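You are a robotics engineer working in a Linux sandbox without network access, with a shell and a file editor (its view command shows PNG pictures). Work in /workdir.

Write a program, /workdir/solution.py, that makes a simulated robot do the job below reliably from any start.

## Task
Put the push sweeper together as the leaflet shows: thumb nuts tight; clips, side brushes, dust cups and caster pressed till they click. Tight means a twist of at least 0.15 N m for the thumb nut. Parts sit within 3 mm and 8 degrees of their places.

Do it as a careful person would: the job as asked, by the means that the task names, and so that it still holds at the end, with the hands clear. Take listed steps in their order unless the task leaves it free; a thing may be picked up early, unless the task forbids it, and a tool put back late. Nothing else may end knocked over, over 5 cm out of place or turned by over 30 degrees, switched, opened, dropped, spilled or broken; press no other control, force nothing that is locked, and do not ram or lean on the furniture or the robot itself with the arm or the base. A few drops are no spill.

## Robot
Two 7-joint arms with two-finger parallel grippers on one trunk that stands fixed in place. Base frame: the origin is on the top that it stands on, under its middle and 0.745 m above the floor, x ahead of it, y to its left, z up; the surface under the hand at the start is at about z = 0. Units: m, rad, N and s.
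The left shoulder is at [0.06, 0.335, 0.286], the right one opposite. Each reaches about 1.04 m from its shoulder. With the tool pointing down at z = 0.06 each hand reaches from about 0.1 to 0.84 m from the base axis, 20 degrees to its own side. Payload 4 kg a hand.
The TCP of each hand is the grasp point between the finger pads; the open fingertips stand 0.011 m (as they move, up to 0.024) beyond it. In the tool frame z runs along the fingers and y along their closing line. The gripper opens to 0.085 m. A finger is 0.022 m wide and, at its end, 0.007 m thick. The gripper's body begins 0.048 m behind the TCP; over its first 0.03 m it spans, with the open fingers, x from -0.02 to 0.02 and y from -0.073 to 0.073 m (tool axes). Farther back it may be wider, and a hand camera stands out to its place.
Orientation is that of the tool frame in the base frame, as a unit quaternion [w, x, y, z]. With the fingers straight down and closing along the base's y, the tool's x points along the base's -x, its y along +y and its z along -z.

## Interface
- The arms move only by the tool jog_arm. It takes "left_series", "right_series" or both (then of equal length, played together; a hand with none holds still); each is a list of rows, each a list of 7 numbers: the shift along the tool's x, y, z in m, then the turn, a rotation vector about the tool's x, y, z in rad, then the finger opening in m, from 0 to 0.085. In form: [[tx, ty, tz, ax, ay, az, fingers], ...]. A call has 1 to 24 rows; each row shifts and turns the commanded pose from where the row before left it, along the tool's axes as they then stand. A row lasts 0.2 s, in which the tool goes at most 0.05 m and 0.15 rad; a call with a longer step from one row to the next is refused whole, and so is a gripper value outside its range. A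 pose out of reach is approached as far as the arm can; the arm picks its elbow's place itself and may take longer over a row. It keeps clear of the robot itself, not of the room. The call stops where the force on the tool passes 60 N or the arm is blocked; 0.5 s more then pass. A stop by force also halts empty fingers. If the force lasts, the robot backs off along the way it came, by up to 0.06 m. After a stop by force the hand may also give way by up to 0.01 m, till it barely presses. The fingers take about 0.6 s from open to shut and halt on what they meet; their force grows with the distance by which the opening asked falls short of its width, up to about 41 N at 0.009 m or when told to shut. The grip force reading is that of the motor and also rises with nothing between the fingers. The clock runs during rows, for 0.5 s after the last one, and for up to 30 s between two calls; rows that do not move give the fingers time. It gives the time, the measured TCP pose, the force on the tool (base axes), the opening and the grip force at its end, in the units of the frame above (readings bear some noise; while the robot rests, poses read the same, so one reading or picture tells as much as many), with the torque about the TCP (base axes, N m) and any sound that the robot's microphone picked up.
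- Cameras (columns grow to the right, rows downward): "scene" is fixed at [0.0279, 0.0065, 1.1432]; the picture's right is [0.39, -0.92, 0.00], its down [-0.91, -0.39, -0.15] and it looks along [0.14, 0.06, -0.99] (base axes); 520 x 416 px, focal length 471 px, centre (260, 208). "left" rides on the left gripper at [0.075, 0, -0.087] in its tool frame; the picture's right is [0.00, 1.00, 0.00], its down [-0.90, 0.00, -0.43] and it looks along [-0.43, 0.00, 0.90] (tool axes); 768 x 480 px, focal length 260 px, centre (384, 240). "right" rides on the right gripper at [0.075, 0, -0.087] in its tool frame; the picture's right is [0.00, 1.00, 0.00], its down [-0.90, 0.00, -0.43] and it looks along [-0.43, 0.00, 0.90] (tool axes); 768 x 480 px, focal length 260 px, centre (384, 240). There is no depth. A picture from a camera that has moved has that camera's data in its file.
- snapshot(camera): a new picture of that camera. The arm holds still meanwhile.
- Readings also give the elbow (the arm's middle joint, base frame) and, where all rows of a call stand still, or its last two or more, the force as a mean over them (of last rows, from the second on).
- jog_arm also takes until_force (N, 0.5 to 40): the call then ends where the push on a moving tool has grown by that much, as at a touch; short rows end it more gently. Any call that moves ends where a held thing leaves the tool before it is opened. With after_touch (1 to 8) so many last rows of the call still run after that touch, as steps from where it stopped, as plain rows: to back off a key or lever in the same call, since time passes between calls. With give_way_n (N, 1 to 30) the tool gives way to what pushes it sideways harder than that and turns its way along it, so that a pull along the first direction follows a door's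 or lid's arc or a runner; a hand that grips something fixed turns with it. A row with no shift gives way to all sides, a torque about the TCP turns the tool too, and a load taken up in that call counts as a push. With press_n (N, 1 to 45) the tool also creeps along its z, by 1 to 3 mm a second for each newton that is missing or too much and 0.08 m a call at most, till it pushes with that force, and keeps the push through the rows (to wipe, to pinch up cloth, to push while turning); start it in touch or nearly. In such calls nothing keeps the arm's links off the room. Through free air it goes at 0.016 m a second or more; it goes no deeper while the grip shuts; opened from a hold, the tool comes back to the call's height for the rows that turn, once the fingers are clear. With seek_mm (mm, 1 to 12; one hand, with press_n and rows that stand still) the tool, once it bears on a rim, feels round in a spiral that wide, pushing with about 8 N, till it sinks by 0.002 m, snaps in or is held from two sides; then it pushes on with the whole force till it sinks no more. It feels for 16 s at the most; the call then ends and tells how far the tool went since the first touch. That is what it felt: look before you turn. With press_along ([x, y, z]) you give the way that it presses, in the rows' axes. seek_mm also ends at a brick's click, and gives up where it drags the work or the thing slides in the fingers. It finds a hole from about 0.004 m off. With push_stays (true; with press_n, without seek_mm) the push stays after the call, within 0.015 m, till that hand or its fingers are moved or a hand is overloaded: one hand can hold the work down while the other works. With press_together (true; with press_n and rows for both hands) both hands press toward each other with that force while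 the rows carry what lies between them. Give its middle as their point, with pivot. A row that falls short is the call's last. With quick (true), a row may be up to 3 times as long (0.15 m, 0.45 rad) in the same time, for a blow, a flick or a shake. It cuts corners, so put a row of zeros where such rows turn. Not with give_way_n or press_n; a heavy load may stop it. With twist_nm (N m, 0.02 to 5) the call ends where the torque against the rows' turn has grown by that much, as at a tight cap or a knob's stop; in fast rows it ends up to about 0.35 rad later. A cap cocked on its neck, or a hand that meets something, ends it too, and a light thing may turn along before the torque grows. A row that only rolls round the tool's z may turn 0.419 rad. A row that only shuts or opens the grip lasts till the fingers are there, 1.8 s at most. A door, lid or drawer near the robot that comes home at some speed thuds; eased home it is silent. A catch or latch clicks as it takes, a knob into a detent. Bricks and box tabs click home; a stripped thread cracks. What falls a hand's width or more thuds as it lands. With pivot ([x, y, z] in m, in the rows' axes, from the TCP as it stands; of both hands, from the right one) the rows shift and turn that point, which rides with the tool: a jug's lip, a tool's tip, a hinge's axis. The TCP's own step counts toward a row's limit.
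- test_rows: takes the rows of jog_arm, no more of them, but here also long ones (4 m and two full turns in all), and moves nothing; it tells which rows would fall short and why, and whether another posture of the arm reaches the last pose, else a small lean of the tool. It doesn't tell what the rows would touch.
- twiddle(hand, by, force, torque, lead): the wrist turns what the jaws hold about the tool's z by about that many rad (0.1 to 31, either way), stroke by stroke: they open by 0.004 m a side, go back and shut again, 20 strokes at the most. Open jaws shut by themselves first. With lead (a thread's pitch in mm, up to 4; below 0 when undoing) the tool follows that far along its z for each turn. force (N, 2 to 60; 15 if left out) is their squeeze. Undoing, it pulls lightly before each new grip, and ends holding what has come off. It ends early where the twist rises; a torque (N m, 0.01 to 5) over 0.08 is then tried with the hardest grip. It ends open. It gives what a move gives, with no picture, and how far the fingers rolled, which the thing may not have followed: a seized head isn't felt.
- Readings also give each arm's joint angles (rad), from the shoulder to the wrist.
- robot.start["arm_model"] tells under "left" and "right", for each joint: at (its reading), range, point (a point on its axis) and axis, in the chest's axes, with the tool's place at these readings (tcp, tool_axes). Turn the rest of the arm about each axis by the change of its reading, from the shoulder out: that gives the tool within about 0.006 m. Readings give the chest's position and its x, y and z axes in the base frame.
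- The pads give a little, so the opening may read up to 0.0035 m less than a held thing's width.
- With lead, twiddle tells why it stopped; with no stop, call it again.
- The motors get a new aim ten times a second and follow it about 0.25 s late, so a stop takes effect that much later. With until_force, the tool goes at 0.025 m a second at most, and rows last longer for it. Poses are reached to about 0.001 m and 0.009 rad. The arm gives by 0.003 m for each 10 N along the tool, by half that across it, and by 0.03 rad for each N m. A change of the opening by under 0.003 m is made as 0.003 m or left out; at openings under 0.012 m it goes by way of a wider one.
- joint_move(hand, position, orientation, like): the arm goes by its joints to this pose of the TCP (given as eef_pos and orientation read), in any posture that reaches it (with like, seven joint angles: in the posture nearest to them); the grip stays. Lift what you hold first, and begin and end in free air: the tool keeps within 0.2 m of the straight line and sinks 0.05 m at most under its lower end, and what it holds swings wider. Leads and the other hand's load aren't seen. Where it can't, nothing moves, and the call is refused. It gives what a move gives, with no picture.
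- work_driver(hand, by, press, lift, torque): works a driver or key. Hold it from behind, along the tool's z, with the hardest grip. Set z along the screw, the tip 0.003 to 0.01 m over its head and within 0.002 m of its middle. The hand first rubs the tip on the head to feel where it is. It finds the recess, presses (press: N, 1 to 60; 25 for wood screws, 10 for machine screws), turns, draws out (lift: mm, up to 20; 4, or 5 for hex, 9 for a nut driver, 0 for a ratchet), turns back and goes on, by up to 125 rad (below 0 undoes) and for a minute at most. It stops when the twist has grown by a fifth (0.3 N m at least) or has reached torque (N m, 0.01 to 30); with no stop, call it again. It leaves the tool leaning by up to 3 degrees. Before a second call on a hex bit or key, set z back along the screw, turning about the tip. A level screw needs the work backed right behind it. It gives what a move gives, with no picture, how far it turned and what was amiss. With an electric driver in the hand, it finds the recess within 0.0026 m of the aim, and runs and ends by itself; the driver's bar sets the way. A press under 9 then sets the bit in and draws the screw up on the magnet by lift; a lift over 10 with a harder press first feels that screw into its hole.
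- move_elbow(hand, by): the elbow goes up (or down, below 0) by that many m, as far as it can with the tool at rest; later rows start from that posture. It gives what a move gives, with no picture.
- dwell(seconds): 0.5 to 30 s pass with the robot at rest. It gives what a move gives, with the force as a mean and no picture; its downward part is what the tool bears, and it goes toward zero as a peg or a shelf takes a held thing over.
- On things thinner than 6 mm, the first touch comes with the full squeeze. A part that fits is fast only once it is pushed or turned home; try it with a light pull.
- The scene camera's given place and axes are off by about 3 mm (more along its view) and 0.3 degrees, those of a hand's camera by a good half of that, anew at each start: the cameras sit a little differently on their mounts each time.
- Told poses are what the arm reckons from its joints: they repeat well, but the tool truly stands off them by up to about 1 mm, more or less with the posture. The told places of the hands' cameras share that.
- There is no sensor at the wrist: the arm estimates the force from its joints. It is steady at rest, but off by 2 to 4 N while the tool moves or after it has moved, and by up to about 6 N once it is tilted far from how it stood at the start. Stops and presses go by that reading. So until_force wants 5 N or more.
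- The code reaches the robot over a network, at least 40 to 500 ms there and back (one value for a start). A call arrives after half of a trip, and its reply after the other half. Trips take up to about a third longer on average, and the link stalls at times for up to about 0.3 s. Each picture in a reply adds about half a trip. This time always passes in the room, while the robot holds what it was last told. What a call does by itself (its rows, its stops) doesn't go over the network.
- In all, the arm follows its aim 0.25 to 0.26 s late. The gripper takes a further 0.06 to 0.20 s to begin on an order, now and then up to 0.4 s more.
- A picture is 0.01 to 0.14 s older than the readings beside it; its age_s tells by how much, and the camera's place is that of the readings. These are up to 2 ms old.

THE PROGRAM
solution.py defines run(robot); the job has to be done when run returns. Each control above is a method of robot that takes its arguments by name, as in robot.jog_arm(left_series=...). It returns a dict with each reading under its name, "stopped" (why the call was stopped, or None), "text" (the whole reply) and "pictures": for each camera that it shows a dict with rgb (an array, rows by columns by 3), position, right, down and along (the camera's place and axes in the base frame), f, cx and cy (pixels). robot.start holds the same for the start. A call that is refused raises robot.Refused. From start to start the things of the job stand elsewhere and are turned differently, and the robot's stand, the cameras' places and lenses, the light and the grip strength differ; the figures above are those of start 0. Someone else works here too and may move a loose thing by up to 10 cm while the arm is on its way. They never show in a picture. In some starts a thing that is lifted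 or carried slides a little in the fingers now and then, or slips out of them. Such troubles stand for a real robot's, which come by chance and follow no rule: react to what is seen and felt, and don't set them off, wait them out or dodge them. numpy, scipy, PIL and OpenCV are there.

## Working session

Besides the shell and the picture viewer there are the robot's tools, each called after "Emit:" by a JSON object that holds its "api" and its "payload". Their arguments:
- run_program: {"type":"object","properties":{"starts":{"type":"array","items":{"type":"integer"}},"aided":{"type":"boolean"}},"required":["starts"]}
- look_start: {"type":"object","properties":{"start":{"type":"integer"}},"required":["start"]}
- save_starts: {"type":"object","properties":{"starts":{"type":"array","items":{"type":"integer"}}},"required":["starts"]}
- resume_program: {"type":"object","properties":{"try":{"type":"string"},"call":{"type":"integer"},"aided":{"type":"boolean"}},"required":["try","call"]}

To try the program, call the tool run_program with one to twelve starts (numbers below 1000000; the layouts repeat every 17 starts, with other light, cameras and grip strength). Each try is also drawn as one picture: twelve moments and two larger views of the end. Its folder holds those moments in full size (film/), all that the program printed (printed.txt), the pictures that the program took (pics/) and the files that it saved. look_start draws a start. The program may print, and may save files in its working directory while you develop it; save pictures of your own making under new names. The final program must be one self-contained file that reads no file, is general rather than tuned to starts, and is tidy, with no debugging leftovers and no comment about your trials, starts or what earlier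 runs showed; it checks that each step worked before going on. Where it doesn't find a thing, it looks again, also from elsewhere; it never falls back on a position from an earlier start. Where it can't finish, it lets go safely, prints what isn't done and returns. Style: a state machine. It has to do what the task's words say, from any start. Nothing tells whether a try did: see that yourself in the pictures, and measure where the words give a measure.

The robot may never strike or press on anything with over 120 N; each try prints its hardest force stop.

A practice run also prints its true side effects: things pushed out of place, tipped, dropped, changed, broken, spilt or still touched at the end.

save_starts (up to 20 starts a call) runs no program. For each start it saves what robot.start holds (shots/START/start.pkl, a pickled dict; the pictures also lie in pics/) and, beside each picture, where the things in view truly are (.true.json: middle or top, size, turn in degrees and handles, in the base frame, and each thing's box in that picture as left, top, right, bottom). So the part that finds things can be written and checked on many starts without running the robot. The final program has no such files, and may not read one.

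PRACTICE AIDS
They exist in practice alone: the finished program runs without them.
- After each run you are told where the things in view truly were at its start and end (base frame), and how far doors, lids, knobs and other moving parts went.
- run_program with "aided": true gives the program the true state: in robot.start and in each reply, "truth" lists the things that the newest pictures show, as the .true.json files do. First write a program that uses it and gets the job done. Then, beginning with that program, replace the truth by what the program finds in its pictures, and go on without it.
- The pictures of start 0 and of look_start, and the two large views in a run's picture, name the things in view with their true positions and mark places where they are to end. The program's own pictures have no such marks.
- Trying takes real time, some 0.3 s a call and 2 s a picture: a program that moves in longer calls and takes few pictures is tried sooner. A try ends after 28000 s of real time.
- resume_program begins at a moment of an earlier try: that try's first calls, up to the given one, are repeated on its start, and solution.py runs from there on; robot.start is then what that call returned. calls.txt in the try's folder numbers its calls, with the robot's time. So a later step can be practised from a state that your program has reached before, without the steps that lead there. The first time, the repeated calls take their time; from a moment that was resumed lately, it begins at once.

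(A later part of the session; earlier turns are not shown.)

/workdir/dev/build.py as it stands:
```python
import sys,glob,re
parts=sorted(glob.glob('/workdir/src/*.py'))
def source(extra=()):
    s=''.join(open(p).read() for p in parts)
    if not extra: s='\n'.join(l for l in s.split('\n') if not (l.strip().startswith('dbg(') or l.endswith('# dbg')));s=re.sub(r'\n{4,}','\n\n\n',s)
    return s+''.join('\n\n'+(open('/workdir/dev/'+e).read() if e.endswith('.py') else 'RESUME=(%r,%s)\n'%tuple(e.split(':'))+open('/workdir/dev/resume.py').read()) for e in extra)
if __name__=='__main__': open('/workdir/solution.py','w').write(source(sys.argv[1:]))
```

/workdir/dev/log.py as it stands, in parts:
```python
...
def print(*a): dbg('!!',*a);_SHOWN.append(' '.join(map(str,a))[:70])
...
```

View /workdir/v/a.png

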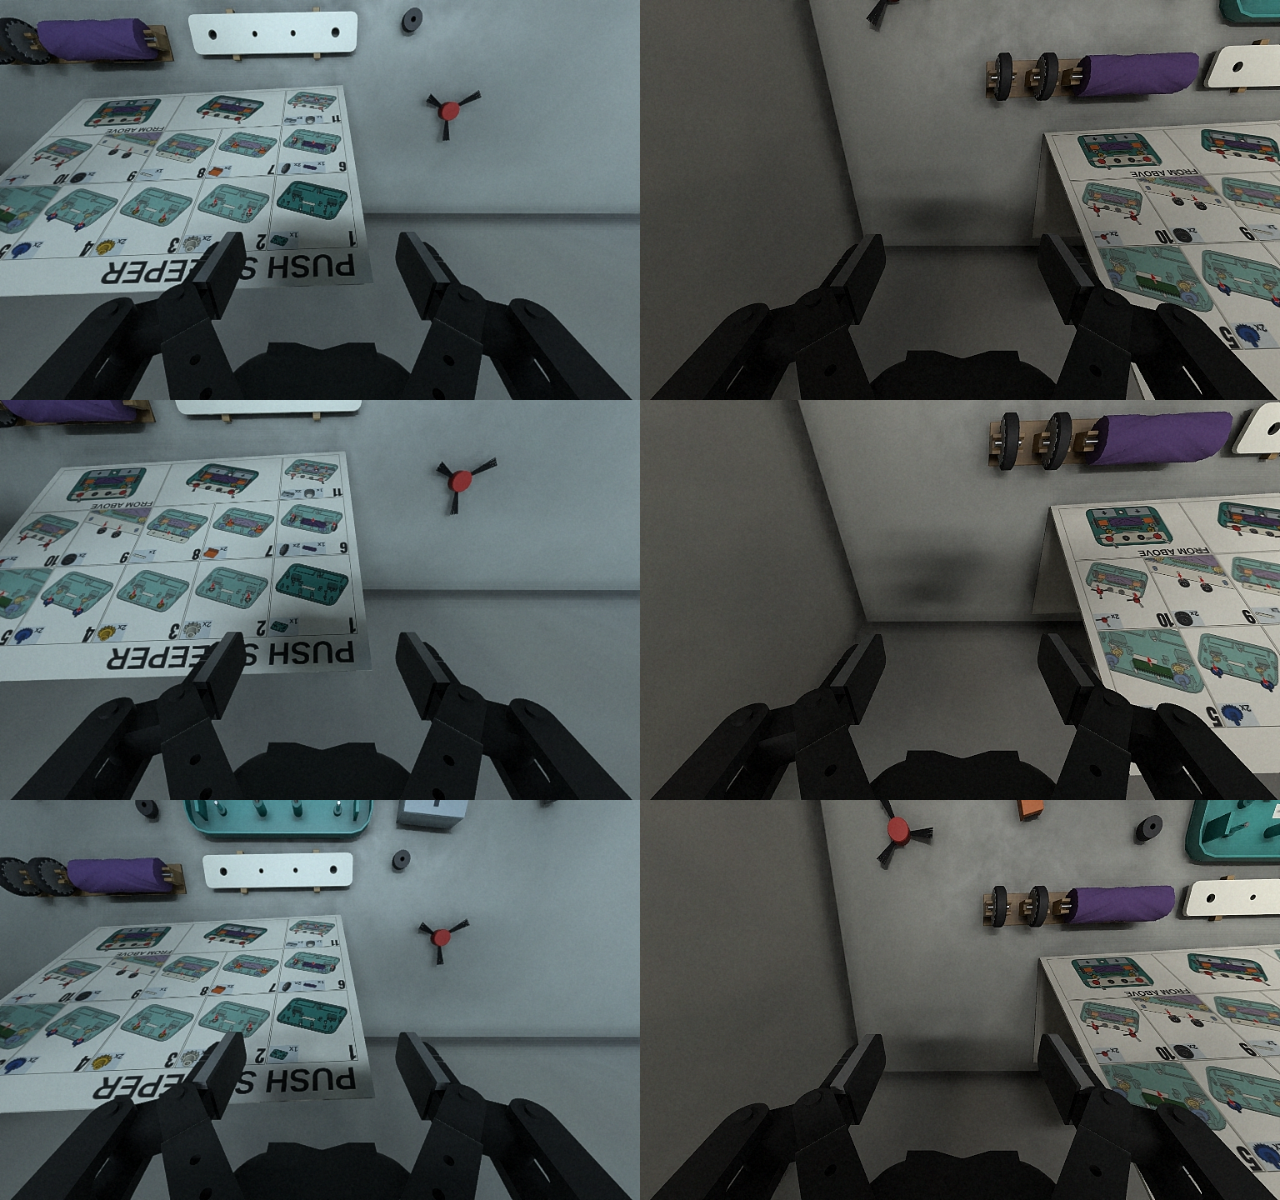

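```bash
cd /workdir/dev; cat > t80.py <<'E'
from lib import *
seen={}
for d in sorted(glob.glob('/workdir/runs/0*')):
    try: L=pickle.load(open(d+'/log.pkl','rb'))
    except Exception: continue
    s=int(d.split('start')[-1]);st=L['start']
    if st['time']>0.1: continue
    sh=[e['shell'] for e in L['views'] if e.get('shell') is not None]
    b=[l.strip() for l in open(d+'/log.txt') if 'bearings' in l][:3] if glob.glob(d+'/log.txt') else ''
    seen[s]=(s%17,s,np.round(st['left_eef_pos'],2),np.round(st['right_eef_pos'],2),sh[0][:2,3].round(2) if sh else None, [x.split('bearings')[1] for x in b])
for v in sorted(seen.values(),key=lambda v:v[:2]): print(*v)
E
python t80.py; cat ../src/j_scout.py
```

```text
0 0 [0.42 0.19 0.33] [ 0.41 -0.2   0.34] [0.31 0.05] []
0 68 [0.43 0.16 0.24] [ 0.44 -0.13  0.33] [0.3  0.04] [' 0.83 0.65']
0 85 [0.5  0.21 0.24] [ 0.43 -0.16  0.27] [0.3  0.04] [' 0.87 0.66']
0 102 [0.43 0.16 0.33] [ 0.54 -0.28  0.25] [0.3  0.04] [' 0.82 0.74']
1 1 [ 0.54 -0.01  0.3 ] [ 0.37 -0.39  0.33] [ 0.31 -0.17] [' 0.68 0.82']
1 52 [ 0.37 -0.05  0.26] [ 0.38 -0.5   0.33] [ 0.3  -0.17] [' 0.83 0.48']
1 86 [ 0.54 -0.05  0.32] [ 0.43 -0.46  0.25] [ 0.31 -0.17] [' 0.68 0.72']
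1 103 [ 0.45 -0.08  0.35] [ 0.51 -0.55  0.24] [ 0.31 -0.17] [' 0.81 0.58']
2 2 [0.38 0.26 0.33] [ 0.37 -0.06  0.3 ] [0.3  0.15] []
2 70 [0.47 0.44 0.27] [ 0.54 -0.09  0.26] [0.3  0.15] [' 0.8 0.63']
2 87 [0.4  0.37 0.34] [ 0.45 -0.08  0.28] [0.3  0.15] []
2 104 [0.5  0.35 0.24] [ 0.37 -0.03  0.27] [0.3  0.14] [' 0.61 0.48']
3 3 [0.37 0.08 0.33] [ 0.46 -0.29  0.33] [ 0.3  -0.06] [' 0.84 0.76']
3 71 [0.54 0.08 0.3 ] [ 0.48 -0.4   0.24] [ 0.3  -0.05] [' 0.77 0.71']
3 88 [0.45 0.09 0.32] [ 0.46 -0.29  0.3 ] [ 0.3  -0.05] [' 0.74 0.7']
4 4 [0.46 0.05 0.24] [ 0.46 -0.47  0.27] [ 0.27 -0.05] [' 0.74 0.55']
4 38 [0.38 0.01 0.26] [ 0.44 -0.45  0.29] [ 0.27 -0.05] [' 0.87 0.54']
4 55 [0.45 0.08 0.35] [ 0.48 -0.37  0.27] [ 0.27 -0.05] [' 0.82 0.65']
4 89 [0.45 0.08 0.3 ] [ 0.52 -0.39  0.28] [ 0.27 -0.05] [' 0.75 0.67']
4 106 [0.46 0.06 0.26] [ 0.42 -0.4   0.25] [ 0.27 -0.05] [' 0.73 0.51']
5 5 [0.43 0.16 0.27] [ 0.43 -0.15  0.31] [0.3  0.05] [' 0.84 0.72']
5 73 [0.43 0.15 0.29] [ 0.43 -0.16  0.27] [0.29 0.05] [' 0.73 0.67']
5 90 [0.41 0.21 0.29] [ 0.44 -0.14  0.26] [0.29 0.05] [' 0.88 0.69']
5 107 [0.42 0.18 0.34] [ 0.43 -0.17  0.26] [0.29 0.05] [' 0.59 0.69']
6 6 [0.54 0.07 0.35] [ 0.42 -0.43  0.33] [ 0.25 -0.13] []
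6 57 [0.46 0.03 0.25] [ 0.51 -0.51  0.27] [ 0.25 -0.19] [' 0.33 0.22']
6 74 [0.46 0.06 0.27] [ 0.36 -0.29  0.35] [ 0.25 -0.13] [' 0.77 0.73']
6 91 [0.38 0.   0.26] [ 0.44 -0.45  0.32] [ 0.25 -0.13] [' 0.72 0.61']
6 108 [0.54 0.06 0.31] [ 0.36 -0.29  0.34] [ 0.25 -0.13] [' 0.81 0.62']
6 125 [0.46 0.03 0.24] [ 0.43 -0.33  0.26] [ 0.25 -0.13] [' 0.74 0.56']
7 7 [0.42 0.18 0.3 ] [ 0.46 -0.28  0.25] [0.25 0.11] []
7 58 [0.43 0.17 0.3 ] [ 0.5  -0.28  0.27] [0.25 0.11] [' 0.69 0.69']
7 92 [0.44 0.14 0.34] [ 0.5  -0.22  0.29] [0.25 0.11] [' 0.76 0.73']
8 42 [0.42 0.18 0.26] [ 0.48 -0.25  0.31] [0.25 0.1 ] [' 0.51 0.72']
8 59 [0.43 0.15 0.26] [ 0.5  -0.2   0.29] [0.25 0.1 ] [' 0.73 0.72']
8 93 [0.42 0.18 0.27] [ 0.43 -0.15  0.25] [0.24 0.1 ] [' 0.73 0.62']
9 43 [0.54 0.06 0.33] [ 0.38 -0.39  0.33] [ 0.3  -0.06] [' 0.7 0.75']
9 60 [0.54 0.05 0.32] [ 0.51 -0.47  0.26] [ 0.3  -0.06] [' 0.84 0.65']
9 94 [0.46 0.04 0.27] [ 0.49 -0.43  0.28] [ 0.3  -0.06] [' 0.84 0.52']
10 44 [0.54 0.01 0.33] [ 0.41 -0.48  0.29] [ 0.29 -0.15] [' 0.64 0.77']
10 61 [ 0.54 -0.04  0.32] [ 0.51 -0.56  0.26] [ 0.29 -0.15] [' 0.74 0.77']
10 95 [ 0.54 -0.03  0.31] [ 0.43 -0.47  0.26] [ 0.3  -0.15] [' 0.69 0.77']
10 112 [ 0.54 -0.01  0.29] [ 0.46 -0.56  0.31] [ 0.29 -0.15] [' 0.85 0.74']
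11 45 [ 0.45 -0.08  0.35] [ 0.47 -0.56  0.31] [ 0.25 -0.1 ] [' 0.78 0.84']
11 62 [ 0.38 -0.02  0.35] [ 0.44 -0.61  0.28] [ 0.24 -0.1 ] [' 0.79 0.67']
11 79 [ 0.54 -0.02  0.28] [ 0.38 -0.46  0.31] [ 0.24 -0.1 ] [' 0.78 0.85']
11 96 [ 0.54 -0.04  0.3 ] [ 0.5  -0.55  0.26] [ 0.24 -0.1 ] [' 0.01 0.07', ' 0.03 0.09', ' 0.88 0.76']
12 46 [ 0.54 -0.02  0.3 ] [ 0.4  -0.37  0.32] [ 0.29 -0.07] [' 0.85 0.78']
12 97 [0.54 0.08 0.32] [ 0.46 -0.4   0.35] [ 0.29 -0.07] [' 0.82 0.87']
13 47 [0.45 0.31 0.29] [ 0.38 -0.03  0.29] [0.25 0.14] [' 0.74 0.55']
13 64 [0.43 0.4  0.24] [ 0.38 -0.02  0.31] [0.26 0.13] [' 0.72 0.52']
13 98 [0.51 0.48 0.24] [ 0.38 -0.01  0.26] [0.26 0.14] [' 0.72 0.39']
14 48 [ 0.54 -0.04  0.34] [ 0.39 -0.54  0.3 ] [ 0.3  -0.13] [' 0.81 0.73']
14 65 [0.54 0.02 0.29] [ 0.48 -0.51  0.34] [ 0.3  -0.14] [' 0.79 0.79']
14 99 [ 0.38 -0.03  0.25] [ 0.47 -0.53  0.33] [ 0.3  -0.13] [' 0.85 0.49']
15 15 [ 0.37 -0.04  0.25] [ 0.5  -0.51  0.26] [ 0.29 -0.25] []
15 49 [ 0.38 -0.02  0.27] [ 0.41 -0.45  0.27] [ 0.29 -0.25] [' 0.59 0.46']
15 66 [ 0.37 -0.04  0.26] [ 0.42 -0.57  0.27] [ 0.29 -0.25] [' 0.68 0.52']
15 83 [ 0.54 -0.05  0.32] [ 0.53 -0.54  0.26] [ 0.29 -0.25] [' 0.87 0.78']
16 50 [ 0.45 -0.07  0.35] [ 0.43 -0.48  0.26] [ 0.3  -0.14] [' 0.81 0.61']
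16 101 [ 0.38 -0.02  0.27] [ 0.46 -0.56  0.31] [ 0.3  -0.14] [' 0.71 0.49']


# ---------------------------------------------------------------- keeping track of what is on the table

SEEN_IN_PASSING = leeway((10, 10, 0.7), (0.25, 0.25, 10))
ELBOW_ROOM, LEAST_ROOM = 0.105, 0.06


class Scout:
    """Looks round with the hands' cameras and keeps the room's list of things up to date."""

    def __init__(self, room, arms):
        self.room, self.arms = room, arms
        self.cells = table_grid(0.03)[0]
        self.unseen = np.zeros(len(self.cells))
        self.surroundings = ELBOW_ROOM
        self.dismissed, self.has_lost_shell = [], False

    def stake_out(self, thing, radius):
        """A thing shows that there is room about it and table under it."""
        room, is_part = self.room, isinstance(thing, Part)
        room.widen(thing.centre if is_part else thing.corners, radius)
        if not is_part or thing.is_at_table_height:
            room.on_table = np.vstack([room.on_table, thing.corners[::7, :2]])

    # ---- what one view tells

    def track_shell(self, view, others=()):
        """Fits the shell to the view, as far as that shows it."""
        shell, hiding = self.room.shell, self.room.fitted + list(others)
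        shell = shell.at(flat_pose(*shell.frame[:2, 3], yaw_of(shell.frame)))
        share = view.shows(apply(shell.frame, SHELL.points[::20]), others).mean()
        if share < 0.05:
            return

        def fitted_from(frame):
            return fit_shell(view, frame, self.room.contents, SEEN_IN_PASSING, others)

        frame, agreement = fitted_from(shell.frame)
        if agreement < 0.55 and share > 0.15:
            fingers = apply(view.told @ inverse(CAMERA), np.zeros(3))
            moved, better = max((fitted_from(sweep(view, shell, np.arange(-15, 15.1, 1.5) * DEG, 19, hiding, about))
                                 for about in (shell.centre, fingers)), key=lambda result: result[1])
            frame, agreement = (moved, better) if better > agreement + 0.05 else (frame, agreement)
        dbg('  shell', round(share, 2), round(agreement, 2), off(frame, shell.frame)) if agreement < 0.55 or norm(frame - shell.frame)[:3].max() > 0.02 else 0
        if agreement > 0.42:
            self.room.shell = shell.at(frame)
        elif share > 0.15:
            self.has_lost_shell = True
            raise Setback("the shell doesn't show where it should be")

    def find_shell_again(self):
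        """Looks for the shell from higher up, round about where it last was."""
        room, views = self.room, []
        probes = room.shell.centre + lattice((0.24, 0.24, 0), 0.04)

        def merit(viewpoint):
            novelty = min([norm(view.eye - viewpoint.eye) for view in views] + [0.2])
            return viewpoint.shows(probes).mean() * novelty

        for _ in range(4):
            views.append(self.best_view(
                self.arms, lambda arm: arm.postures_about(room.shell.centre, 700, (0, 0.15), (0.2, 0.3), 0.3), merit))
            frame, agreement = find_shell(views, room.contents, room.fixtures())
            dbg('  found shell', round(agreement, 2), off(frame, room.shell.frame))
            if agreement > 0.45:
                room.shell, self.has_lost_shell, self.dismissed = Thing(SHELL, frame), False, []
                return self.stake_out(room.shell, LEAST_ROOM)
        raise Setback("the shell is not to be found")

    def notice(self, view, held=()):
        """Takes in all that a view shows; gives the score of each part that is in it."""
        room = self.room
        self.track_shell(view, held)
        finder = Finder(view, [Thing(SHELL_BULK, room.shell.frame), *held], room.wanted)
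        scores = {}
        for sighting in filter(self.is_likely, finder.parts(room.loose)):
            part = self.take_in(sighting, view.eye)
            if part:
                scores[part] = sighting.score
        for part in room.loose:
            if part not in scores and finder.misses(part):
                dbg('  missed', part.kind.name, part.centre, round(part.evidence, 2))
                room.parts.remove(part)
            elif part in scores and part.is_sure:
                self.stake_out(part, self.surroundings)
        self.unseen[self.covered_by(view)] *= 0.1
        dbg('  notice', [f'{p.kind.name[:7]}{s:.2f}' + '^' * (not p.is_upright) for p, s in scores.items()])
        return scores

    def is_likely(self, part):
        foot = part.centre[None] * (1, 1, 0) + EZ * MM
        things = self.room.fixtures() + [arm.chain.column() for arm in self.arms] + self.room.stands * (not part.kind.perch)
        return all(thing.distance(foot)[0] > 0 for thing in things)

    def take_in(self, new, eye):
        """Merges a sighting with what is known to lie there; gives the part that it stands for, if any."""
        rivals = [old for old in self.room.loose if old.overlaps(new)]
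        part = max((old for old in rivals if old.kind is new.kind), key=lambda old: old.trust, default=new)
        if any(old is not part and (old.studied or old.trust + 0.3 * old.evidence > new.trust + 0.3 * part.evidence)
               for old in rivals):
            return None
        self.room.parts = [old for old in self.room.parts if old not in rivals] + [part]
        if all(norm(eye - other) > 0.03 for other in part.eyes):
            part.evidence = min(part.evidence + max(new.score - new.kind.doubt, 0), 1)
            part.eyes += (eye,)
        shift, twist = part.offset_from(new.frame)
        is_near = new.seen_from < 0.3
        if part.studied and not (is_near and shift > 7 * MM and new.score > new.kind.doubt + 0.15):
            return part
        if twist > 25 * DEG and 0.7 * part.trust < new.trust < part.trust / 0.7:
            part.evidence = min(part.evidence, 0.3)
        if is_near or new.trust > part.trust:
            part.move_to(new.frame)
            part.score, part.seen_from, part.studied, part.askew = new.score, new.seen_from, False, False
        return part

    # ---- looking for things

    def covered_by(self, viewpoint):
        """The cells of the table that a camera sees well."""
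        distances = norm(self.cells - viewpoint.eye)
        seen = (distances < 0.5) & (viewpoint.eye[2] > 0.6 * distances) & (self.unseen > 0)
        seen[seen] = viewpoint.shows(self.cells[seen], [Thing(SHELL_BULK, self.room.shell.frame)], 0.015)
        return seen

    def doubt(self, around, spread):
        """Marks the table about a point as wanting a look."""
        cells, room = self.cells, self.room
        near = np.min([norm((cells - arm.chain.shoulder)[:, :2]) for arm in self.arms], 0) < 0.8
        free = np.all([thing.distance(cells + EZ * 0.01) > 0.01 for thing in room.fixtures() + room.clutter()], 0)
        before = apply(inverse(room.leaflet.frame), cells)[:, 0] < 0.2
        want = np.exp(-(norm((cells - around)[:, :2]) / spread) ** 2) * near * free * before
        self.unseen = np.maximum(self.unseen, want * (want > 0.1))

    def best_view(self, arms, draw, merit):
        """Takes a picture from the best of the postures that are drawn for these arms."""
        choices = []
        for arm in arms:
            postures, tools = draw(arm)
            free = norm((tools[:, :3, 3] - arm.other.chain.shoulder)[:, :2]) > 0.28
            free[free] = arm.margin(postures[free], with_other=False) > 0 if free.any() else []
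            for posture, tool in zip(postures[free][:80], tools[free]):
                viewpoint = Viewpoint(tool @ CAMERA, arm.blockers(posture, tool, FULL_OPEN, with_other=False))
                effort = 0.4 * arm.parked + 0.03 * np.abs(posture - arm.posture).max()
                choices.append((merit(viewpoint) * (1 - effort), arm, tool))
        if not choices:
            raise Setback("there is no room to take a look")
        _, arm, tool = max(choices, key=lambda choice: choice[0])
        arm.other.park([tool])
        arm.travel(tool)
        arm.open_wide()
        return arm.look()

    def look_round(self, arms=None):
        """Takes in the view that shows most of what has not been seen."""
        self.notice(self.best_view(
            arms or self.arms, lambda arm: arm.postures_about(arm.chain.shoulder, 1800, (0.15, 0.6), (0.2, 0.3), 0.5),
            lambda viewpoint: self.unseen @ self.covered_by(viewpoint)))

    def views_of(self, point, spread, count=3):
        """Near views of what lies about a point, from different sides."""
        probes, views = point + lattice((spread, spread, 0), spread / 2), []
        hiding = [thing for thing in self.room.obstacles() if thing.distance(point[None])[0] > 5 * MM]

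        def merit(viewpoint):
            novelty = min([angle_between(view.eye - point, viewpoint.eye - point) for view in views] + [50 * DEG])
            steepness = min(unit(viewpoint.eye - point)[2], 0.85)
            shown = viewpoint.shows(probes, hiding, 6 * MM).mean()
            return (shown * steepness) ** 2 * (novelty + 0.1) / max(norm(viewpoint.eye - point), 0.19 + spread / 2)

        for _ in range(count):
            views.append(self.best_view(
                self.arms, lambda arm: arm.postures_about(point, 700, (0, 0.22), (0.08, 0.18), 0.45), merit))
            self.track_shell(views[-1])
        return views

    def accept(self, part):
        """Enters a part that has been found in several views, unless it shows too poorly."""
        dbg('  located', part.kind.name, round(part.score, 2), part.centre, 'up', part.frame[2, :3], 'askew' * part.askew)
        if part.score < max(part.kind.doubt - 0.1, 0.3) or any(
                old.kind is part.kind and old.overlaps(part) for old in self.room.fitted):
            return False
        part.evidence = 0.5
        self.room.parts = [old for old in self.room.parts if old.fitted or old.studied or not old.overlaps(part)] + [part]
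        self.stake_out(part, self.surroundings)
        return True

    def study(self, part):
        """Settles from several sides what a part is, and how it lies."""
        room, kind = self.room, part.kind
        part.evidence = min(part.evidence, 0.3)
        self.dismissed.append(part)
        views = self.views_of(part.centre, 0.7 * part.shape.radius)
        room.parts.remove(part)
        others = [thing for thing in room.obstacles() if thing.distance(part.centre[None], 0.15)[0] < 0.15]
        alike = [k for k in room.wanted if k is kind or {k, kind} == {SMALL_GEAR, CASTER}]
        found = max((Locator(k, views, others).at_rest(part.centre) for k in alike), key=lambda p: p.score)
        if found.score < 0.65 and any(thing.distance(found.corners).min() < 8 * MM for thing in others):
            leaning = Locator(kind, views, others).askew(part.centre + lattice((0.025, 0.025, 0.02), 4 * MM))
            found = leaning if leaning.score > found.score + 0.08 else found
        if self.accept(found):
            self.dismissed.remove(part)
        else:
            for view in views:
                self.notice(view)

    def rummage(self, kind, point, spread):
        """Looks for a part that may have come to lie on other things or in the shell."""
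        point = point * (1, 1, 0) + EZ * 0.03
        views = self.views_of(point, 0.7 * spread, 4)
        doubtful = [part for part in self.room.loose if not part.is_sure]
        others = [thing for thing in self.room.obstacles()
                  if thing not in doubtful and thing.distance(point[None], 0.3)[0] < 2 * spread]
        found = Locator(kind, views, others).askew(point + lattice((spread, spread, 0.025), 5 * MM))
        if not self.accept(found):
            for view in views:
                self.notice(view)

    def at_place(self, part, views):
        """The part as the views show it at or straight above the place where it is meant to be, or None."""
        kind, hiding = part.kind, self.room.fitted + [self.room.shell]
        half = min(kind.entry, 10 * MM) / 2
        raised = part.at(shifted(part.frame, EZ * (half - MM)))
        outlines = [Outline(view, raised, hiding) for view in views]
        spans = np.r_[0, 0, half + MM, 0, 0, min(kind.period / 2, 0.3) * (kind.spins is ROUND)]
        frames = [settle(outlines, part.at(start), leeway((0.5, 0.5, 3), (2, 2, 5)), reaches=(3, 2, 2))
                  for start in [part.frame] + [outline.search(raised, spans) for outline in outlines]]
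        agreements = [np.mean([outline.agreement(frame) for outline in outlines]) for frame in frames]
        best = np.argmax(np.add(agreements, 0.03 * (np.arange(len(frames)) == 0)))
        found = replace(part, frame=frames[best], score=agreements[best], evidence=0.5, studied=True)
        dbg('  placed', kind.name, len(views), np.round(agreements, 2), off(found.frame, part.frame))
        colouring = Locator(kind, views, hiding).colouring(found)
        dbg('  colour', len(colouring), round(colouring.mean(), 2))
        least = 0.7 if kind is COVER or len(colouring) > 15 and colouring.mean() < 0.25 else 0.4
        return found if found.score > least and found.height_over(part.frame) is not None else None

    def calibrate(self, arm):
        """Finds how the camera sits on its hand, by looking at the shell from all sides."""
        room, views = self.room, []
        for height, heading in ((0.16, 0), (0.1, 90), (0.16, 180), (0.1, 270)):
            tools = np.array([room.shell.frame @ flat_pose(x, y, (heading + off) * DEG) @ pose((0.02, 0, height), DOWN)
                              for x, y in ((0, 0), (0, 0.07), (0, -0.07), (0.07, 0), (-0.07, 0))
                              for off in (0, -20, 20, -40, 40)])
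            postures, slack = arm.chain.solve(tools)
            usable = (slack > 0.1) & (arm.margin(postures, with_other=False) > 0)
            if usable.any():
                arm.other.park([tools[usable.argmax()]])
                arm.travel(tools[usable.argmax()])
                views.append(arm.look())
        if len(views) < 2:
            raise Setback(f"the {arm.side} hand can't get over the shell")
        frame, mount = find_shell(views)[0], arm.mount
        for _ in range(2):
            mount, frame, agreement = calibrate(views, Thing(SHELL, frame), mount)
        dbg('calibrated', arm.side, len(views), (mount[:3, 3] / MM).round(2), (turn_of(mount) / MM).round(1), round(agreement, 2))
        room.shell = Thing(SHELL, frame)
        if agreement < 0.35:
            raise Setback(f"the {arm.side} camera's views of the shell don't agree")
        arm.mount, arm.calibrated = mount, True
        return views
```

```bash
cd /workdir; cat src/h_motion.py
```

```text
# ---------------------------------------------------------------- moving the arms

TUCKED = (-0.2, 0, 2.3, 0, 1.04)        # the angles of the middle joints with which an arm swings past the pole


class Setback(Exception):
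    """A step did not go as planned; the job takes stock and tries again."""


class Slip(Setback):
    """A part has left the fingers."""


class Refusal(Setback):
    """The robot has refused a call."""


MISHAPS = (Setback, ArithmeticError, LookupError, ValueError, QhullError, cv2.error)     # with those of the reckoning


class Room:
    """Where it is safe to move. Walls are not seen: they are taken to stand clear of everything that is."""

    WAYS = circle(1, sides=48)
    WALL_GAP = 0.016            # by which the bounds lie inside the walls, at the least

    def __init__(self):
        self.bounds = np.full(len(self.WAYS), -math.inf)
        self.hoped = 0.0                    # the room beyond the bounds on which a trip counts; the arm feels its way there
        self.walled = np.zeros(len(self.WAYS), bool)        # the ways in which a wall has been felt
        self.shell = self.leaflet = None
        self.parts, self.stands = [], []
        self.open_places = {kind: list(kind.places) for kind in KINDS}
        self.on_table = np.zeros((0, 2))
        self.heard_click = False

    @property
    def wanted(self):
        """The kinds that are still to be fitted, in the leaflet's order."""
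        return [kind for kind in KINDS if self.open_places[kind]]

    @property
    def loose(self):
        return [part for part in self.parts if not part.fitted]

    @property
    def contents(self):
        """The parts that have been fitted, in the shell's frame."""
        return [part for part in self.parts if part.fitted]

    @property
    def fitted(self):
        """The same in the room's."""
        return [part.at(self.shell.frame @ part.frame) for part in self.contents]

    def extents(self, centres, radii):
        """How far a set of balls reaches in each of the ways."""
        return (np.atleast_2d(centres)[..., :2] @ self.WAYS.T + np.reshape(radii, (-1, 1))).max(-2)

    def widen(self, centres, radii):
        self.bounds = np.maximum(self.bounds, self.extents(centres, radii))

    def hope_only_for(self, extents):
        self.hoped = np.clip(extents.max(0) + 0.02 - self.bounds, 0, self.hoped)

    def wall_gap(self, points):
        return (self.bounds + self.hoped - points[..., :2] @ self.WAYS.T).min(-1)

    def is_in_shell(self, point, margin=MM):
        return Thing(SHELL_BULK, self.shell.frame).distance(point[None] * (1, 1, 0))[0] < margin

    def fixtures(self):
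        return [POLE] + [self.leaflet] * (self.leaflet is not None)

    def lying_about(self):
        """The loose parts that there is good reason to believe in, and their stands."""
        parts = [part for part in self.loose if part.is_sure or part.evidence > 0.2]
        return parts + [part.stand for part in parts if part.stand and part.is_sure] + self.stands

    def clutter(self):
        """The shell as a block, and the parts that lie about."""
        return self.lying_about() + ([Thing(SHELL_BULK, self.shell.frame)] if self.shell else [])

    def obstacles(self, but=None):
        """All that is on the table, in its true shape."""
        return [thing for thing in self.lying_about() if thing is not but] + [self.shell] + self.fitted


class Arm:
    """One arm with its gripper and camera."""

    def __init__(self, robot, side, room):
        self.robot, self.side, self.room = robot, side, room
        self.chain = Chain(robot.start, side)
        self.reading, self.other = robot.start, None
        self.mount, self.calibrated = np.eye(4), False
        self.camera_offsets = []                        # of the camera's told place from where the tool's puts it
        self.aim, self.grip = self.tool, FULL_OPEN      # what the arm and the fingers were last told
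        self.load = None                                # the part in the fingers, in the tool's frame
        self.parked, self.trail = False, []             # the postures by which it last travelled
        self.chance = np.random.default_rng(0)

    # ---- readings

    @property
    def tool(self):
        w, x, y, z = self.reading[self.side + "_orientation"]
        return pose(self.reading[self.side + "_eef_pos"], Rotation.from_quat([x, y, z, w]).as_matrix())

    @property
    def posture(self):
        return np.array(self.reading[self.side + "_joint angles"], float)

    @property
    def opening(self):
        return float(np.clip(self.reading[self.side + "_width"], 0, FULL_OPEN))

    @property
    def force(self):
        return np.array(self.reading[self.side + "_wrist_force"], float)

    @property
    def twist(self):
        """The torque that holds the tool back from rolling forward."""
        return -float(self.tool[:3, 2] @ self.reading[self.side + "_moment"])

    @property
    def level_axes(self):
        """Along the pads, across them and upward."""
        across = self.tool[:3, 1]
        up = unit(EZ - across * across[2])
        return np.c_[np.cross(across, up), across, up]

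    @property
    def carried(self):
        return self.load.at(self.tool @ self.load.frame)

    def call(self, control, aim=None, **arguments):
        """Works a control; aim is the pose that it leaves the arm with, where that is known."""
        try:
            reply = getattr(self.robot, control)(**arguments)
        except self.robot.Refused as refusal:
            raise Refusal(f"{control} was refused: {refusal}") from refusal
        self.reading = self.other.reading = {**self.reading, **reply}
        self.aim = self.tool if aim is None or reply["stopped"] else aim
        self.room.heard_click |= bool(re.search("heard:.*(snap|click)", reply["text"]))
        if self.load and ("left the tool" in str(reply["stopped"]) or self.opening < 2 * MM):
            load, self.load = self.load, None
            raise Slip(f"the {load.kind.name} has slipped out")
        return reply

    # ---- the body as an obstacle

    def body(self):
        return self.chain.limbs(self.posture) + [Thing(hand_shape(round(self.opening / MM)), self.tool)]

    def blockers(self, posture, tool, opening, with_other=True):
        """What may stand in the way of this hand's camera."""
        own = [Thing(hand_shape(round(opening / MM)), tool), self.chain.limbs(posture)[0], self.chain.column()]
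        return own + [self.other.chain.column()] + self.other.body() * with_other + self.room.fixtures()

    def view_of(self, picture):
        """A view whose place is reckoned as the tool's is, so that the two are off in the same way."""
        self.camera_offsets.append(picture["position"] - apply(self.tool, CAMERA[:3, 3]))
        picture = {**picture, "position": picture["position"] - np.mean(self.camera_offsets, 0)}
        return View(picture, self.mount, self.blockers(self.posture, self.tool, self.opening))

    def look(self):
        return self.view_of(self.call("snapshot", self.aim, camera=self.side)["pictures"][self.side])

    def clearance(self, postures, opening, things, load=None, with_other=True):
        """For each posture: the gap to the walls, to the robot and fixtures, and to the table and these things."""
        centres, radii = self.chain.beads(postures, opening)
        if load is not None:
            tools = self.chain.forward(postures)[1]
            points = apply(load.frame, load.shape.points[::1 + len(load.shape.points) // 60])
            centres = np.concatenate([centres, points @ tools[:, :3, :3].transpose(0, 2, 1) + tools[:, None, :3, 3]], 1)
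            radii = np.r_[radii, np.zeros(len(points))]

        def gap(obstacles, first=0):
            points = centres[:, first:].reshape(-1, 3)
            least = np.min([t.distance(points, 0.09) for t in obstacles] or [np.ones(len(points))], 0)
            return (least.reshape(len(postures), -1) - radii[first:]).min(1)

        upper, hand = slice(0, Chain.UPPER_BEADS), slice(Chain.LIMB_BEADS, None)
        folded = norm(centres[:, upper, None] - centres[:, None, hand]) - radii[upper, None] - radii[hand]
        other = [self.other.chain.column()] + (self.other.bulk() if with_other else [self.other.chain.raised_arm()])
        robot = np.min([folded.min((1, 2)), gap([self.chain.column()], Chain.UPPER_BEADS),
                        gap(other + self.room.fixtures())], 0)
        table = np.minimum((centres[..., 2] - radii).min(1), gap(things, Chain.LIMB_BEADS))
        return (self.room.wall_gap(centres) - radii).min(1), robot, table

    def extents(self, postures):
        return self.room.extents(*self.chain.beads(postures, self.opening))

    def bulk(self):
        return self.chain.limbs(self.posture) + [Thing(HAND_BULK, self.tool)]

    def margin(self, postures, with_other=True, daring=0.0):
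        """By how much each posture is clear enough to pass through."""
        opening = self.opening if self.load else max(self.opening, self.grip)
        walls, robot, table = self.clearance(postures, opening, self.room.clutter(), self.load, with_other)
        return np.min([walls + 2 * daring, robot - 0.015 + daring, table - 0.012 + 0.5 * daring], 0)

    def strain(self, tools, opening, things):
        """How near each pose comes to the joints' limits and to obstacles; infinite where it can't be taken."""
        postures, slack = self.chain.solve(tools)
        cost, reached = np.full(len(tools), math.inf), slack > 0.05
        if reached.any():
            walls, robot, table = self.clearance(postures[reached], opening, things, with_other=False)
            gaps = np.array([(slack[reached] - 0.05) / 0.25, (walls + 0.012) / 0.05, (robot - 0.009) / 0.03, table / 0.004])
            nearness = np.maximum(1 - gaps, 0) ** 2
            cost[reached] = np.where(gaps.min(0) > 0, np.array([0.3, 1, 1, 1]) @ nearness, math.inf)
        return cost + 0.4 * norm((tools[:, :3, 3] - self.chain.shoulder)[:, :2]) ** 2

    # ---- long moves, by the joints

    def postures_about(self, middle, count, radii, heights, tilt):
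        """Postures, and their poses, with the tool more or less downward, drawn from all round a point."""
        draw = self.chance.uniform
        heading, yaw, out = draw(-math.pi, math.pi, count), draw(-math.pi, math.pi, count), draw(*radii, count)
        tools = np.tile(np.eye(4), (count, 1, 1))
        tools[:, :3, :3] = Rotation.from_euler("ZY", np.c_[yaw, draw(-tilt, tilt, count)]).as_matrix() @ DOWN
        tools[:, :3, 3] = np.c_[middle[0] + out * np.cos(heading), middle[1] + out * np.sin(heading), draw(*heights, count)]
        postures, slack = self.chain.solve(tools)
        return postures[slack > 0.1], tools[slack > 0.1]

    def route(self, goal, daring, power):
        """Postures that lead to the goal by straight moves of the joints, or None. A higher power tries shorter moves."""
        ends = np.array([self.posture, goal])
        needed = min(0, self.margin(ends, daring=daring).min() - 0.002)

        def span(a, b):
            return norm((b - a) * (0.5, 0.6, 0.4, 0.5, 0.25, 0.25, 0.12))

        def is_free(a, b):
            return all(self.margin(np.linspace(a, b, 3 + int(span(a, b) / step)), daring=daring).min() >= needed
                       for step in (0.08, 0.012))

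        if is_free(*ends):
            return [goal]
        stops = self.stops_near(ends, 40 * power ** 2)
        stops = stops[self.margin(stops, daring=daring) >= needed]
        stops = np.vstack([ends, stops[np.argsort(span(ends[0], stops) + span(stops, goal))[:150 * power]]])
        lengths, known = (span(stops[:, None], stops) + 0.1) ** power, {}
        while len(known) < 250 * power ** 2:
            before, path = dijkstra(lengths, indices=1, return_predecessors=True)[1], [0]
            if before[0] < 0:
                break
            while path[-1] != 1:
                path.append(before[path[-1]])
            for a, b in zip(path, path[1:]):
                if (a, b) not in known:
                    known[a, b] = known[b, a] = is_free(stops[a], stops[b])
                    lengths[a, b] = lengths[b, a] = 0.5 * lengths[a, b] * known[a, b]
                if not known[a, b]:
                    break
            else:
                kept = [0]
                for k in range(1, len(path) - 1):
                    kept += [path[k]] * (not is_free(stops[kept[-1]], stops[path[k + 1]]))
                return [*stops[kept[1:]], goal]
        return None

    def find_route(self, goal):
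        """Tries with wide margins, then with narrow ones, then through space that has yet to be felt."""
        room, hoped = self.room, self.room.hoped
        for beyond, daring in ((0, 0), (0, 0.006), (0, 0.012), (0.03, 0.012), (0.06, 0.012)):
            room.hoped = np.maximum(hoped, beyond * ~room.walled)
            route = self.route(goal, daring, 1) or self.route(goal, daring, 2)
            room.hoped = hoped
            if route:
                return route
        raise Setback(f"the {self.side} arm finds no free way")

    def stops_near(self, ends, count):
        """Postures by way of which the arm may get from one end to the other."""
        tools = self.chain.forward(ends)[1]
        raised, slack = self.chain.solve(np.array([shifted(tool, EZ * up) for tool in tools for up in (0.02, 0.06, 0.15)]))
        upright = ends * (1, 0.15, 1, 1, 1, 1, 1)
        tucked = np.array([(heading, *TUCKED, roll) for heading, roll in np.linspace(*ends[:, [0, 6]], 6)])
        scattered = np.repeat([*ends, *(ends + tucked[[0, -1]]) / 2], [count, count, count // 4, count // 4], 0)
        stops = np.vstack([upright, upright + upright[:, [2]] * (1, 0, -1, 0, 0, 0, 0), raised[slack > 0], tucked, *self.trail,
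                           scattered + self.chance.normal(0, 0.25, scattered.shape) * (1, 1, 0, 1, 1, 1, 1),
                           self.postures_about(self.chain.shoulder, 600, (0.15, 0.6), (0.1, 0.5), 0.4)[0]])
        return stops[((stops > self.chain.limits[:, 0] + 0.05) & (stops < self.chain.limits[:, 1] - 0.05)).all(1)]

    def legs(self, start, end):
        """Splits a move of the joints until the tool keeps near the straight line in each leg."""
        path = self.chain.forward(np.linspace(start, end, 9))[1][:, :3, 3]
        strays = norm(path - np.linspace(path[0], path[-1], 9)).max() > 0.12
        sinks = path[:, 2].min() < min(path[0, 2], path[-1, 2]) - 0.025
        middle = (start + end) / 2
        return self.legs(start, middle) + self.legs(middle, end) if strays or sinks else [end]

    def swing(self, posture, tool):
        """One leg of a long move; where the robot refuses it, rows follow the same path."""
        x, y, z, w = Rotation.from_matrix(tool[:3, :3]).as_quat().tolist()
        try:
            stopped = self.call("joint_move", tool, hand=self.side, position=tool[:3, 3].tolist(),
                                orientation=[w, x, y, z], like=posture.tolist())["stopped"]
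        except Refusal:
            dbg('REFUSED', self.side, self.posture, posture, tool[:3, 3], 'other', self.other.posture, self.clearance(np.linspace(self.posture, posture, 9), self.opening, []))
            if np.abs(posture - self.posture).max() < 0.3:
                return self.slide(tool)
            halfway = (self.posture + posture) / 2
            self.swing(halfway, self.chain.forward(halfway[None])[1][0])
            return self.swing(posture, tool)
        if stopped:
            raise Setback(f"the {self.side} arm was {stopped}")

    def feel_way(self, posture):
        """Where a leg leads into space that may hold a wall, gains that space in steps so short that it is only touched."""
        room, ends = self.room, self.chain.beads(np.array([self.posture, posture]), self.opening)[0]
        path = np.linspace(self.posture, posture, 2 + int(norm(ends[1] - ends[0]).max() / MM))
        tools, bounds = self.chain.forward(path)[1], np.maximum.accumulate(self.extents(path) - room.WALL_GAP)
        for k in range(len(path)):
            gains = bounds[k] - room.bounds
            if gains.max() < 2.5 * MM:
                continue
            before = self.force
            self.swing(path[k], tools[k])
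            lag, push = norm(self.tool[:3, 3] - tools[k, :3, 3]), norm(self.force - before)
            dbg('  felt', k, round(lag / MM, 1), round(push, 1), gains.max().round(4))
            if lag > 1.2 * MM and push > 6 or lag > 3 * MM or push > 10:
                room.walled |= gains > MM
                room.hoped = room.hoped * ~room.walled
                self.swing(path[max(k - 20, 0)], tools[max(k - 20, 0)])
                raise Setback(f"the {self.side} arm has touched a wall")
            room.bounds = np.maximum(room.bounds, bounds[k])

    def travel(self, tool):
        """Goes to a far pose of the tool, round whatever is in the way."""
        goal = self.chain.solve(tool[None])[0][0]
        if np.abs(goal - self.posture).max() < 0.01:
            return
        route = self.find_route(goal)
        self.parked, self.trail = False, [self.posture] + route
        legs = [leg for a, b in zip(self.trail, route) for leg in self.legs(a, b)]
        for leg, frame in zip(legs, [*self.chain.forward(np.array(legs))[1][:-1], tool]):
            self.feel_way(leg)
            self.swing(leg, frame)

    def park(self, tools=()):
        """Folds the arm up high, out of the way of the other one and of these poses of its tool."""
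        postures = self.other.chain.solve(np.reshape(tools, (-1, 4, 4)))[0] if len(tools) else self.other.posture[None]
        if len(tools) > 1:
            postures = np.linspace(postures[0], postures[-1], 7)
        centres, radii = self.other.chain.beads(postures, FULL_OPEN)

        def room_left(posture, tool):
            bulk = self.chain.limbs(posture) + [Thing(HAND_BULK, tool)]
            return min((thing.distance(centres.reshape(-1, 3), 0.2).reshape(len(postures), -1) - radii).min()
                       for thing in bulk)

        if self.parked and room_left(self.posture, self.tool) > 0.05:
            return
        headings = np.sign(self.chain.shoulder[1]) * np.arange(-165, 166, 15) * DEG
        spots = np.array([flat_pose(*self.chain.shoulder[:2], heading) @ pose((0.23, 0, 0.5), turn(EZ * math.pi) @ DOWN)
                          for heading in headings])
        stands = self.chain.solve(spots)[0]
        merits = [10 * min(margin, 0) + min(room_left(posture, tool), 0.12) - 0.01 * abs(heading - 0.3 * headings[-1] / 3)
                  for margin, posture, tool, heading in zip(self.margin(stands), stands, spots, headings)]
        self.travel(spots[np.argmax(merits)])
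        self.parked = True

    # ---- short moves, along straight lines

    def jog(self, rows, **options):
        aim = self.aim
        for row in rows:
            aim = aim @ pose(row[:3], turn(row[3:]))
        series = {self.side + "_series": [[*map(float, row), self.grip] for row in rows]}
        self.parked = False
        return self.call("jog_arm", None if "press_n" in options else aim, **series, **options)

    def step(self, target, pace):
        """Tells the tool to go straight to a pose, by so much in each row."""
        shift, spin = apply(inverse(self.aim), target[:3, 3]), turn_of(inverse(self.aim) @ target)
        count = int(np.clip(math.ceil(max(norm(shift) / pace, norm(spin) / 0.14)), 1, 24))
        stopped = self.jog([np.r_[turn(-spin * k / count) @ shift, spin] / count for k in range(count)])["stopped"]
        if stopped:
            raise Setback(f"the {self.side} arm was {stopped}")

    def slide(self, target, pace=0.012):
        """Goes straight to a pose, through free air."""
        self.step(target, pace)
        if norm(self.tool[:3, 3] - target[:3, 3]) > 2 * MM:         # after a push, the arm's own aim lies elsewhere
            self.aim = self.tool
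            self.step(target, pace)
        if norm(self.tool[:3, 3] - target[:3, 3]) > 5 * MM:
            self.aim = self.tool
            raise Setback(f"the {self.side} hand falls short of its aim")

    def sink(self, target, up=EZ):
        """Comes down to a pose in short steps, as far as nothing is in the way; tells whether it got there."""
        unloaded, depth = self.force, (self.aim[:3, 3] - target[:3, 3]) @ up
        for height in np.linspace(depth, 0, max(math.ceil(depth / (3.8 * MM)), 1) + 1)[1:]:
            self.step(shifted(target, up * height), 2 * MM)
            lag = (self.tool[:3, 3] - self.aim[:3, 3]) @ up
            if lag > 1.3 * MM and (self.force - unloaded) @ up > 3.5 or lag > 3.5 * MM:
                dbg('    blocked', round(lag / MM, 1), self.force - unloaded, 'to go', round(norm(target[:3, 3] - self.tool[:3, 3]) / MM, 1))
                self.step(shifted(self.aim, up * lag), 2 * MM)
                return False
        return True

    def push_down(self, force, rows=np.zeros((10, 6)), **options):
        return self.jog(rows, press_n=force, press_along=(-self.aim[2, :3]).tolist(), **options)

    def roll(self, angle, pace, lead=0.0, **options):
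        """Turns the tool about its z by so much in each row, following a thread; tells whether it was stopped."""
        count = math.ceil(abs(angle) / pace)
        return bool(self.jog(np.tile(np.r_[EZ * lead / math.tau, EZ] * angle / count, (count, 1)), **options)["stopped"])

        self.grip = float(np.clip(opening, 0, FULL_OPEN))
        if abs(self.opening - self.grip) > 1.5 * MM:
            self.jog(np.zeros((1, 6)))

    def can_open_wide(self, posture):
        return self.clearance(posture[None], FULL_OPEN, [], with_other=False)[1][0] > 0.014

    def open_wide(self):
        """Opens an empty hand fully, unless the robot's own body is in the way."""
        if not self.load and self.can_open_wide(self.posture):
            self.set_grip(FULL_OPEN)
```

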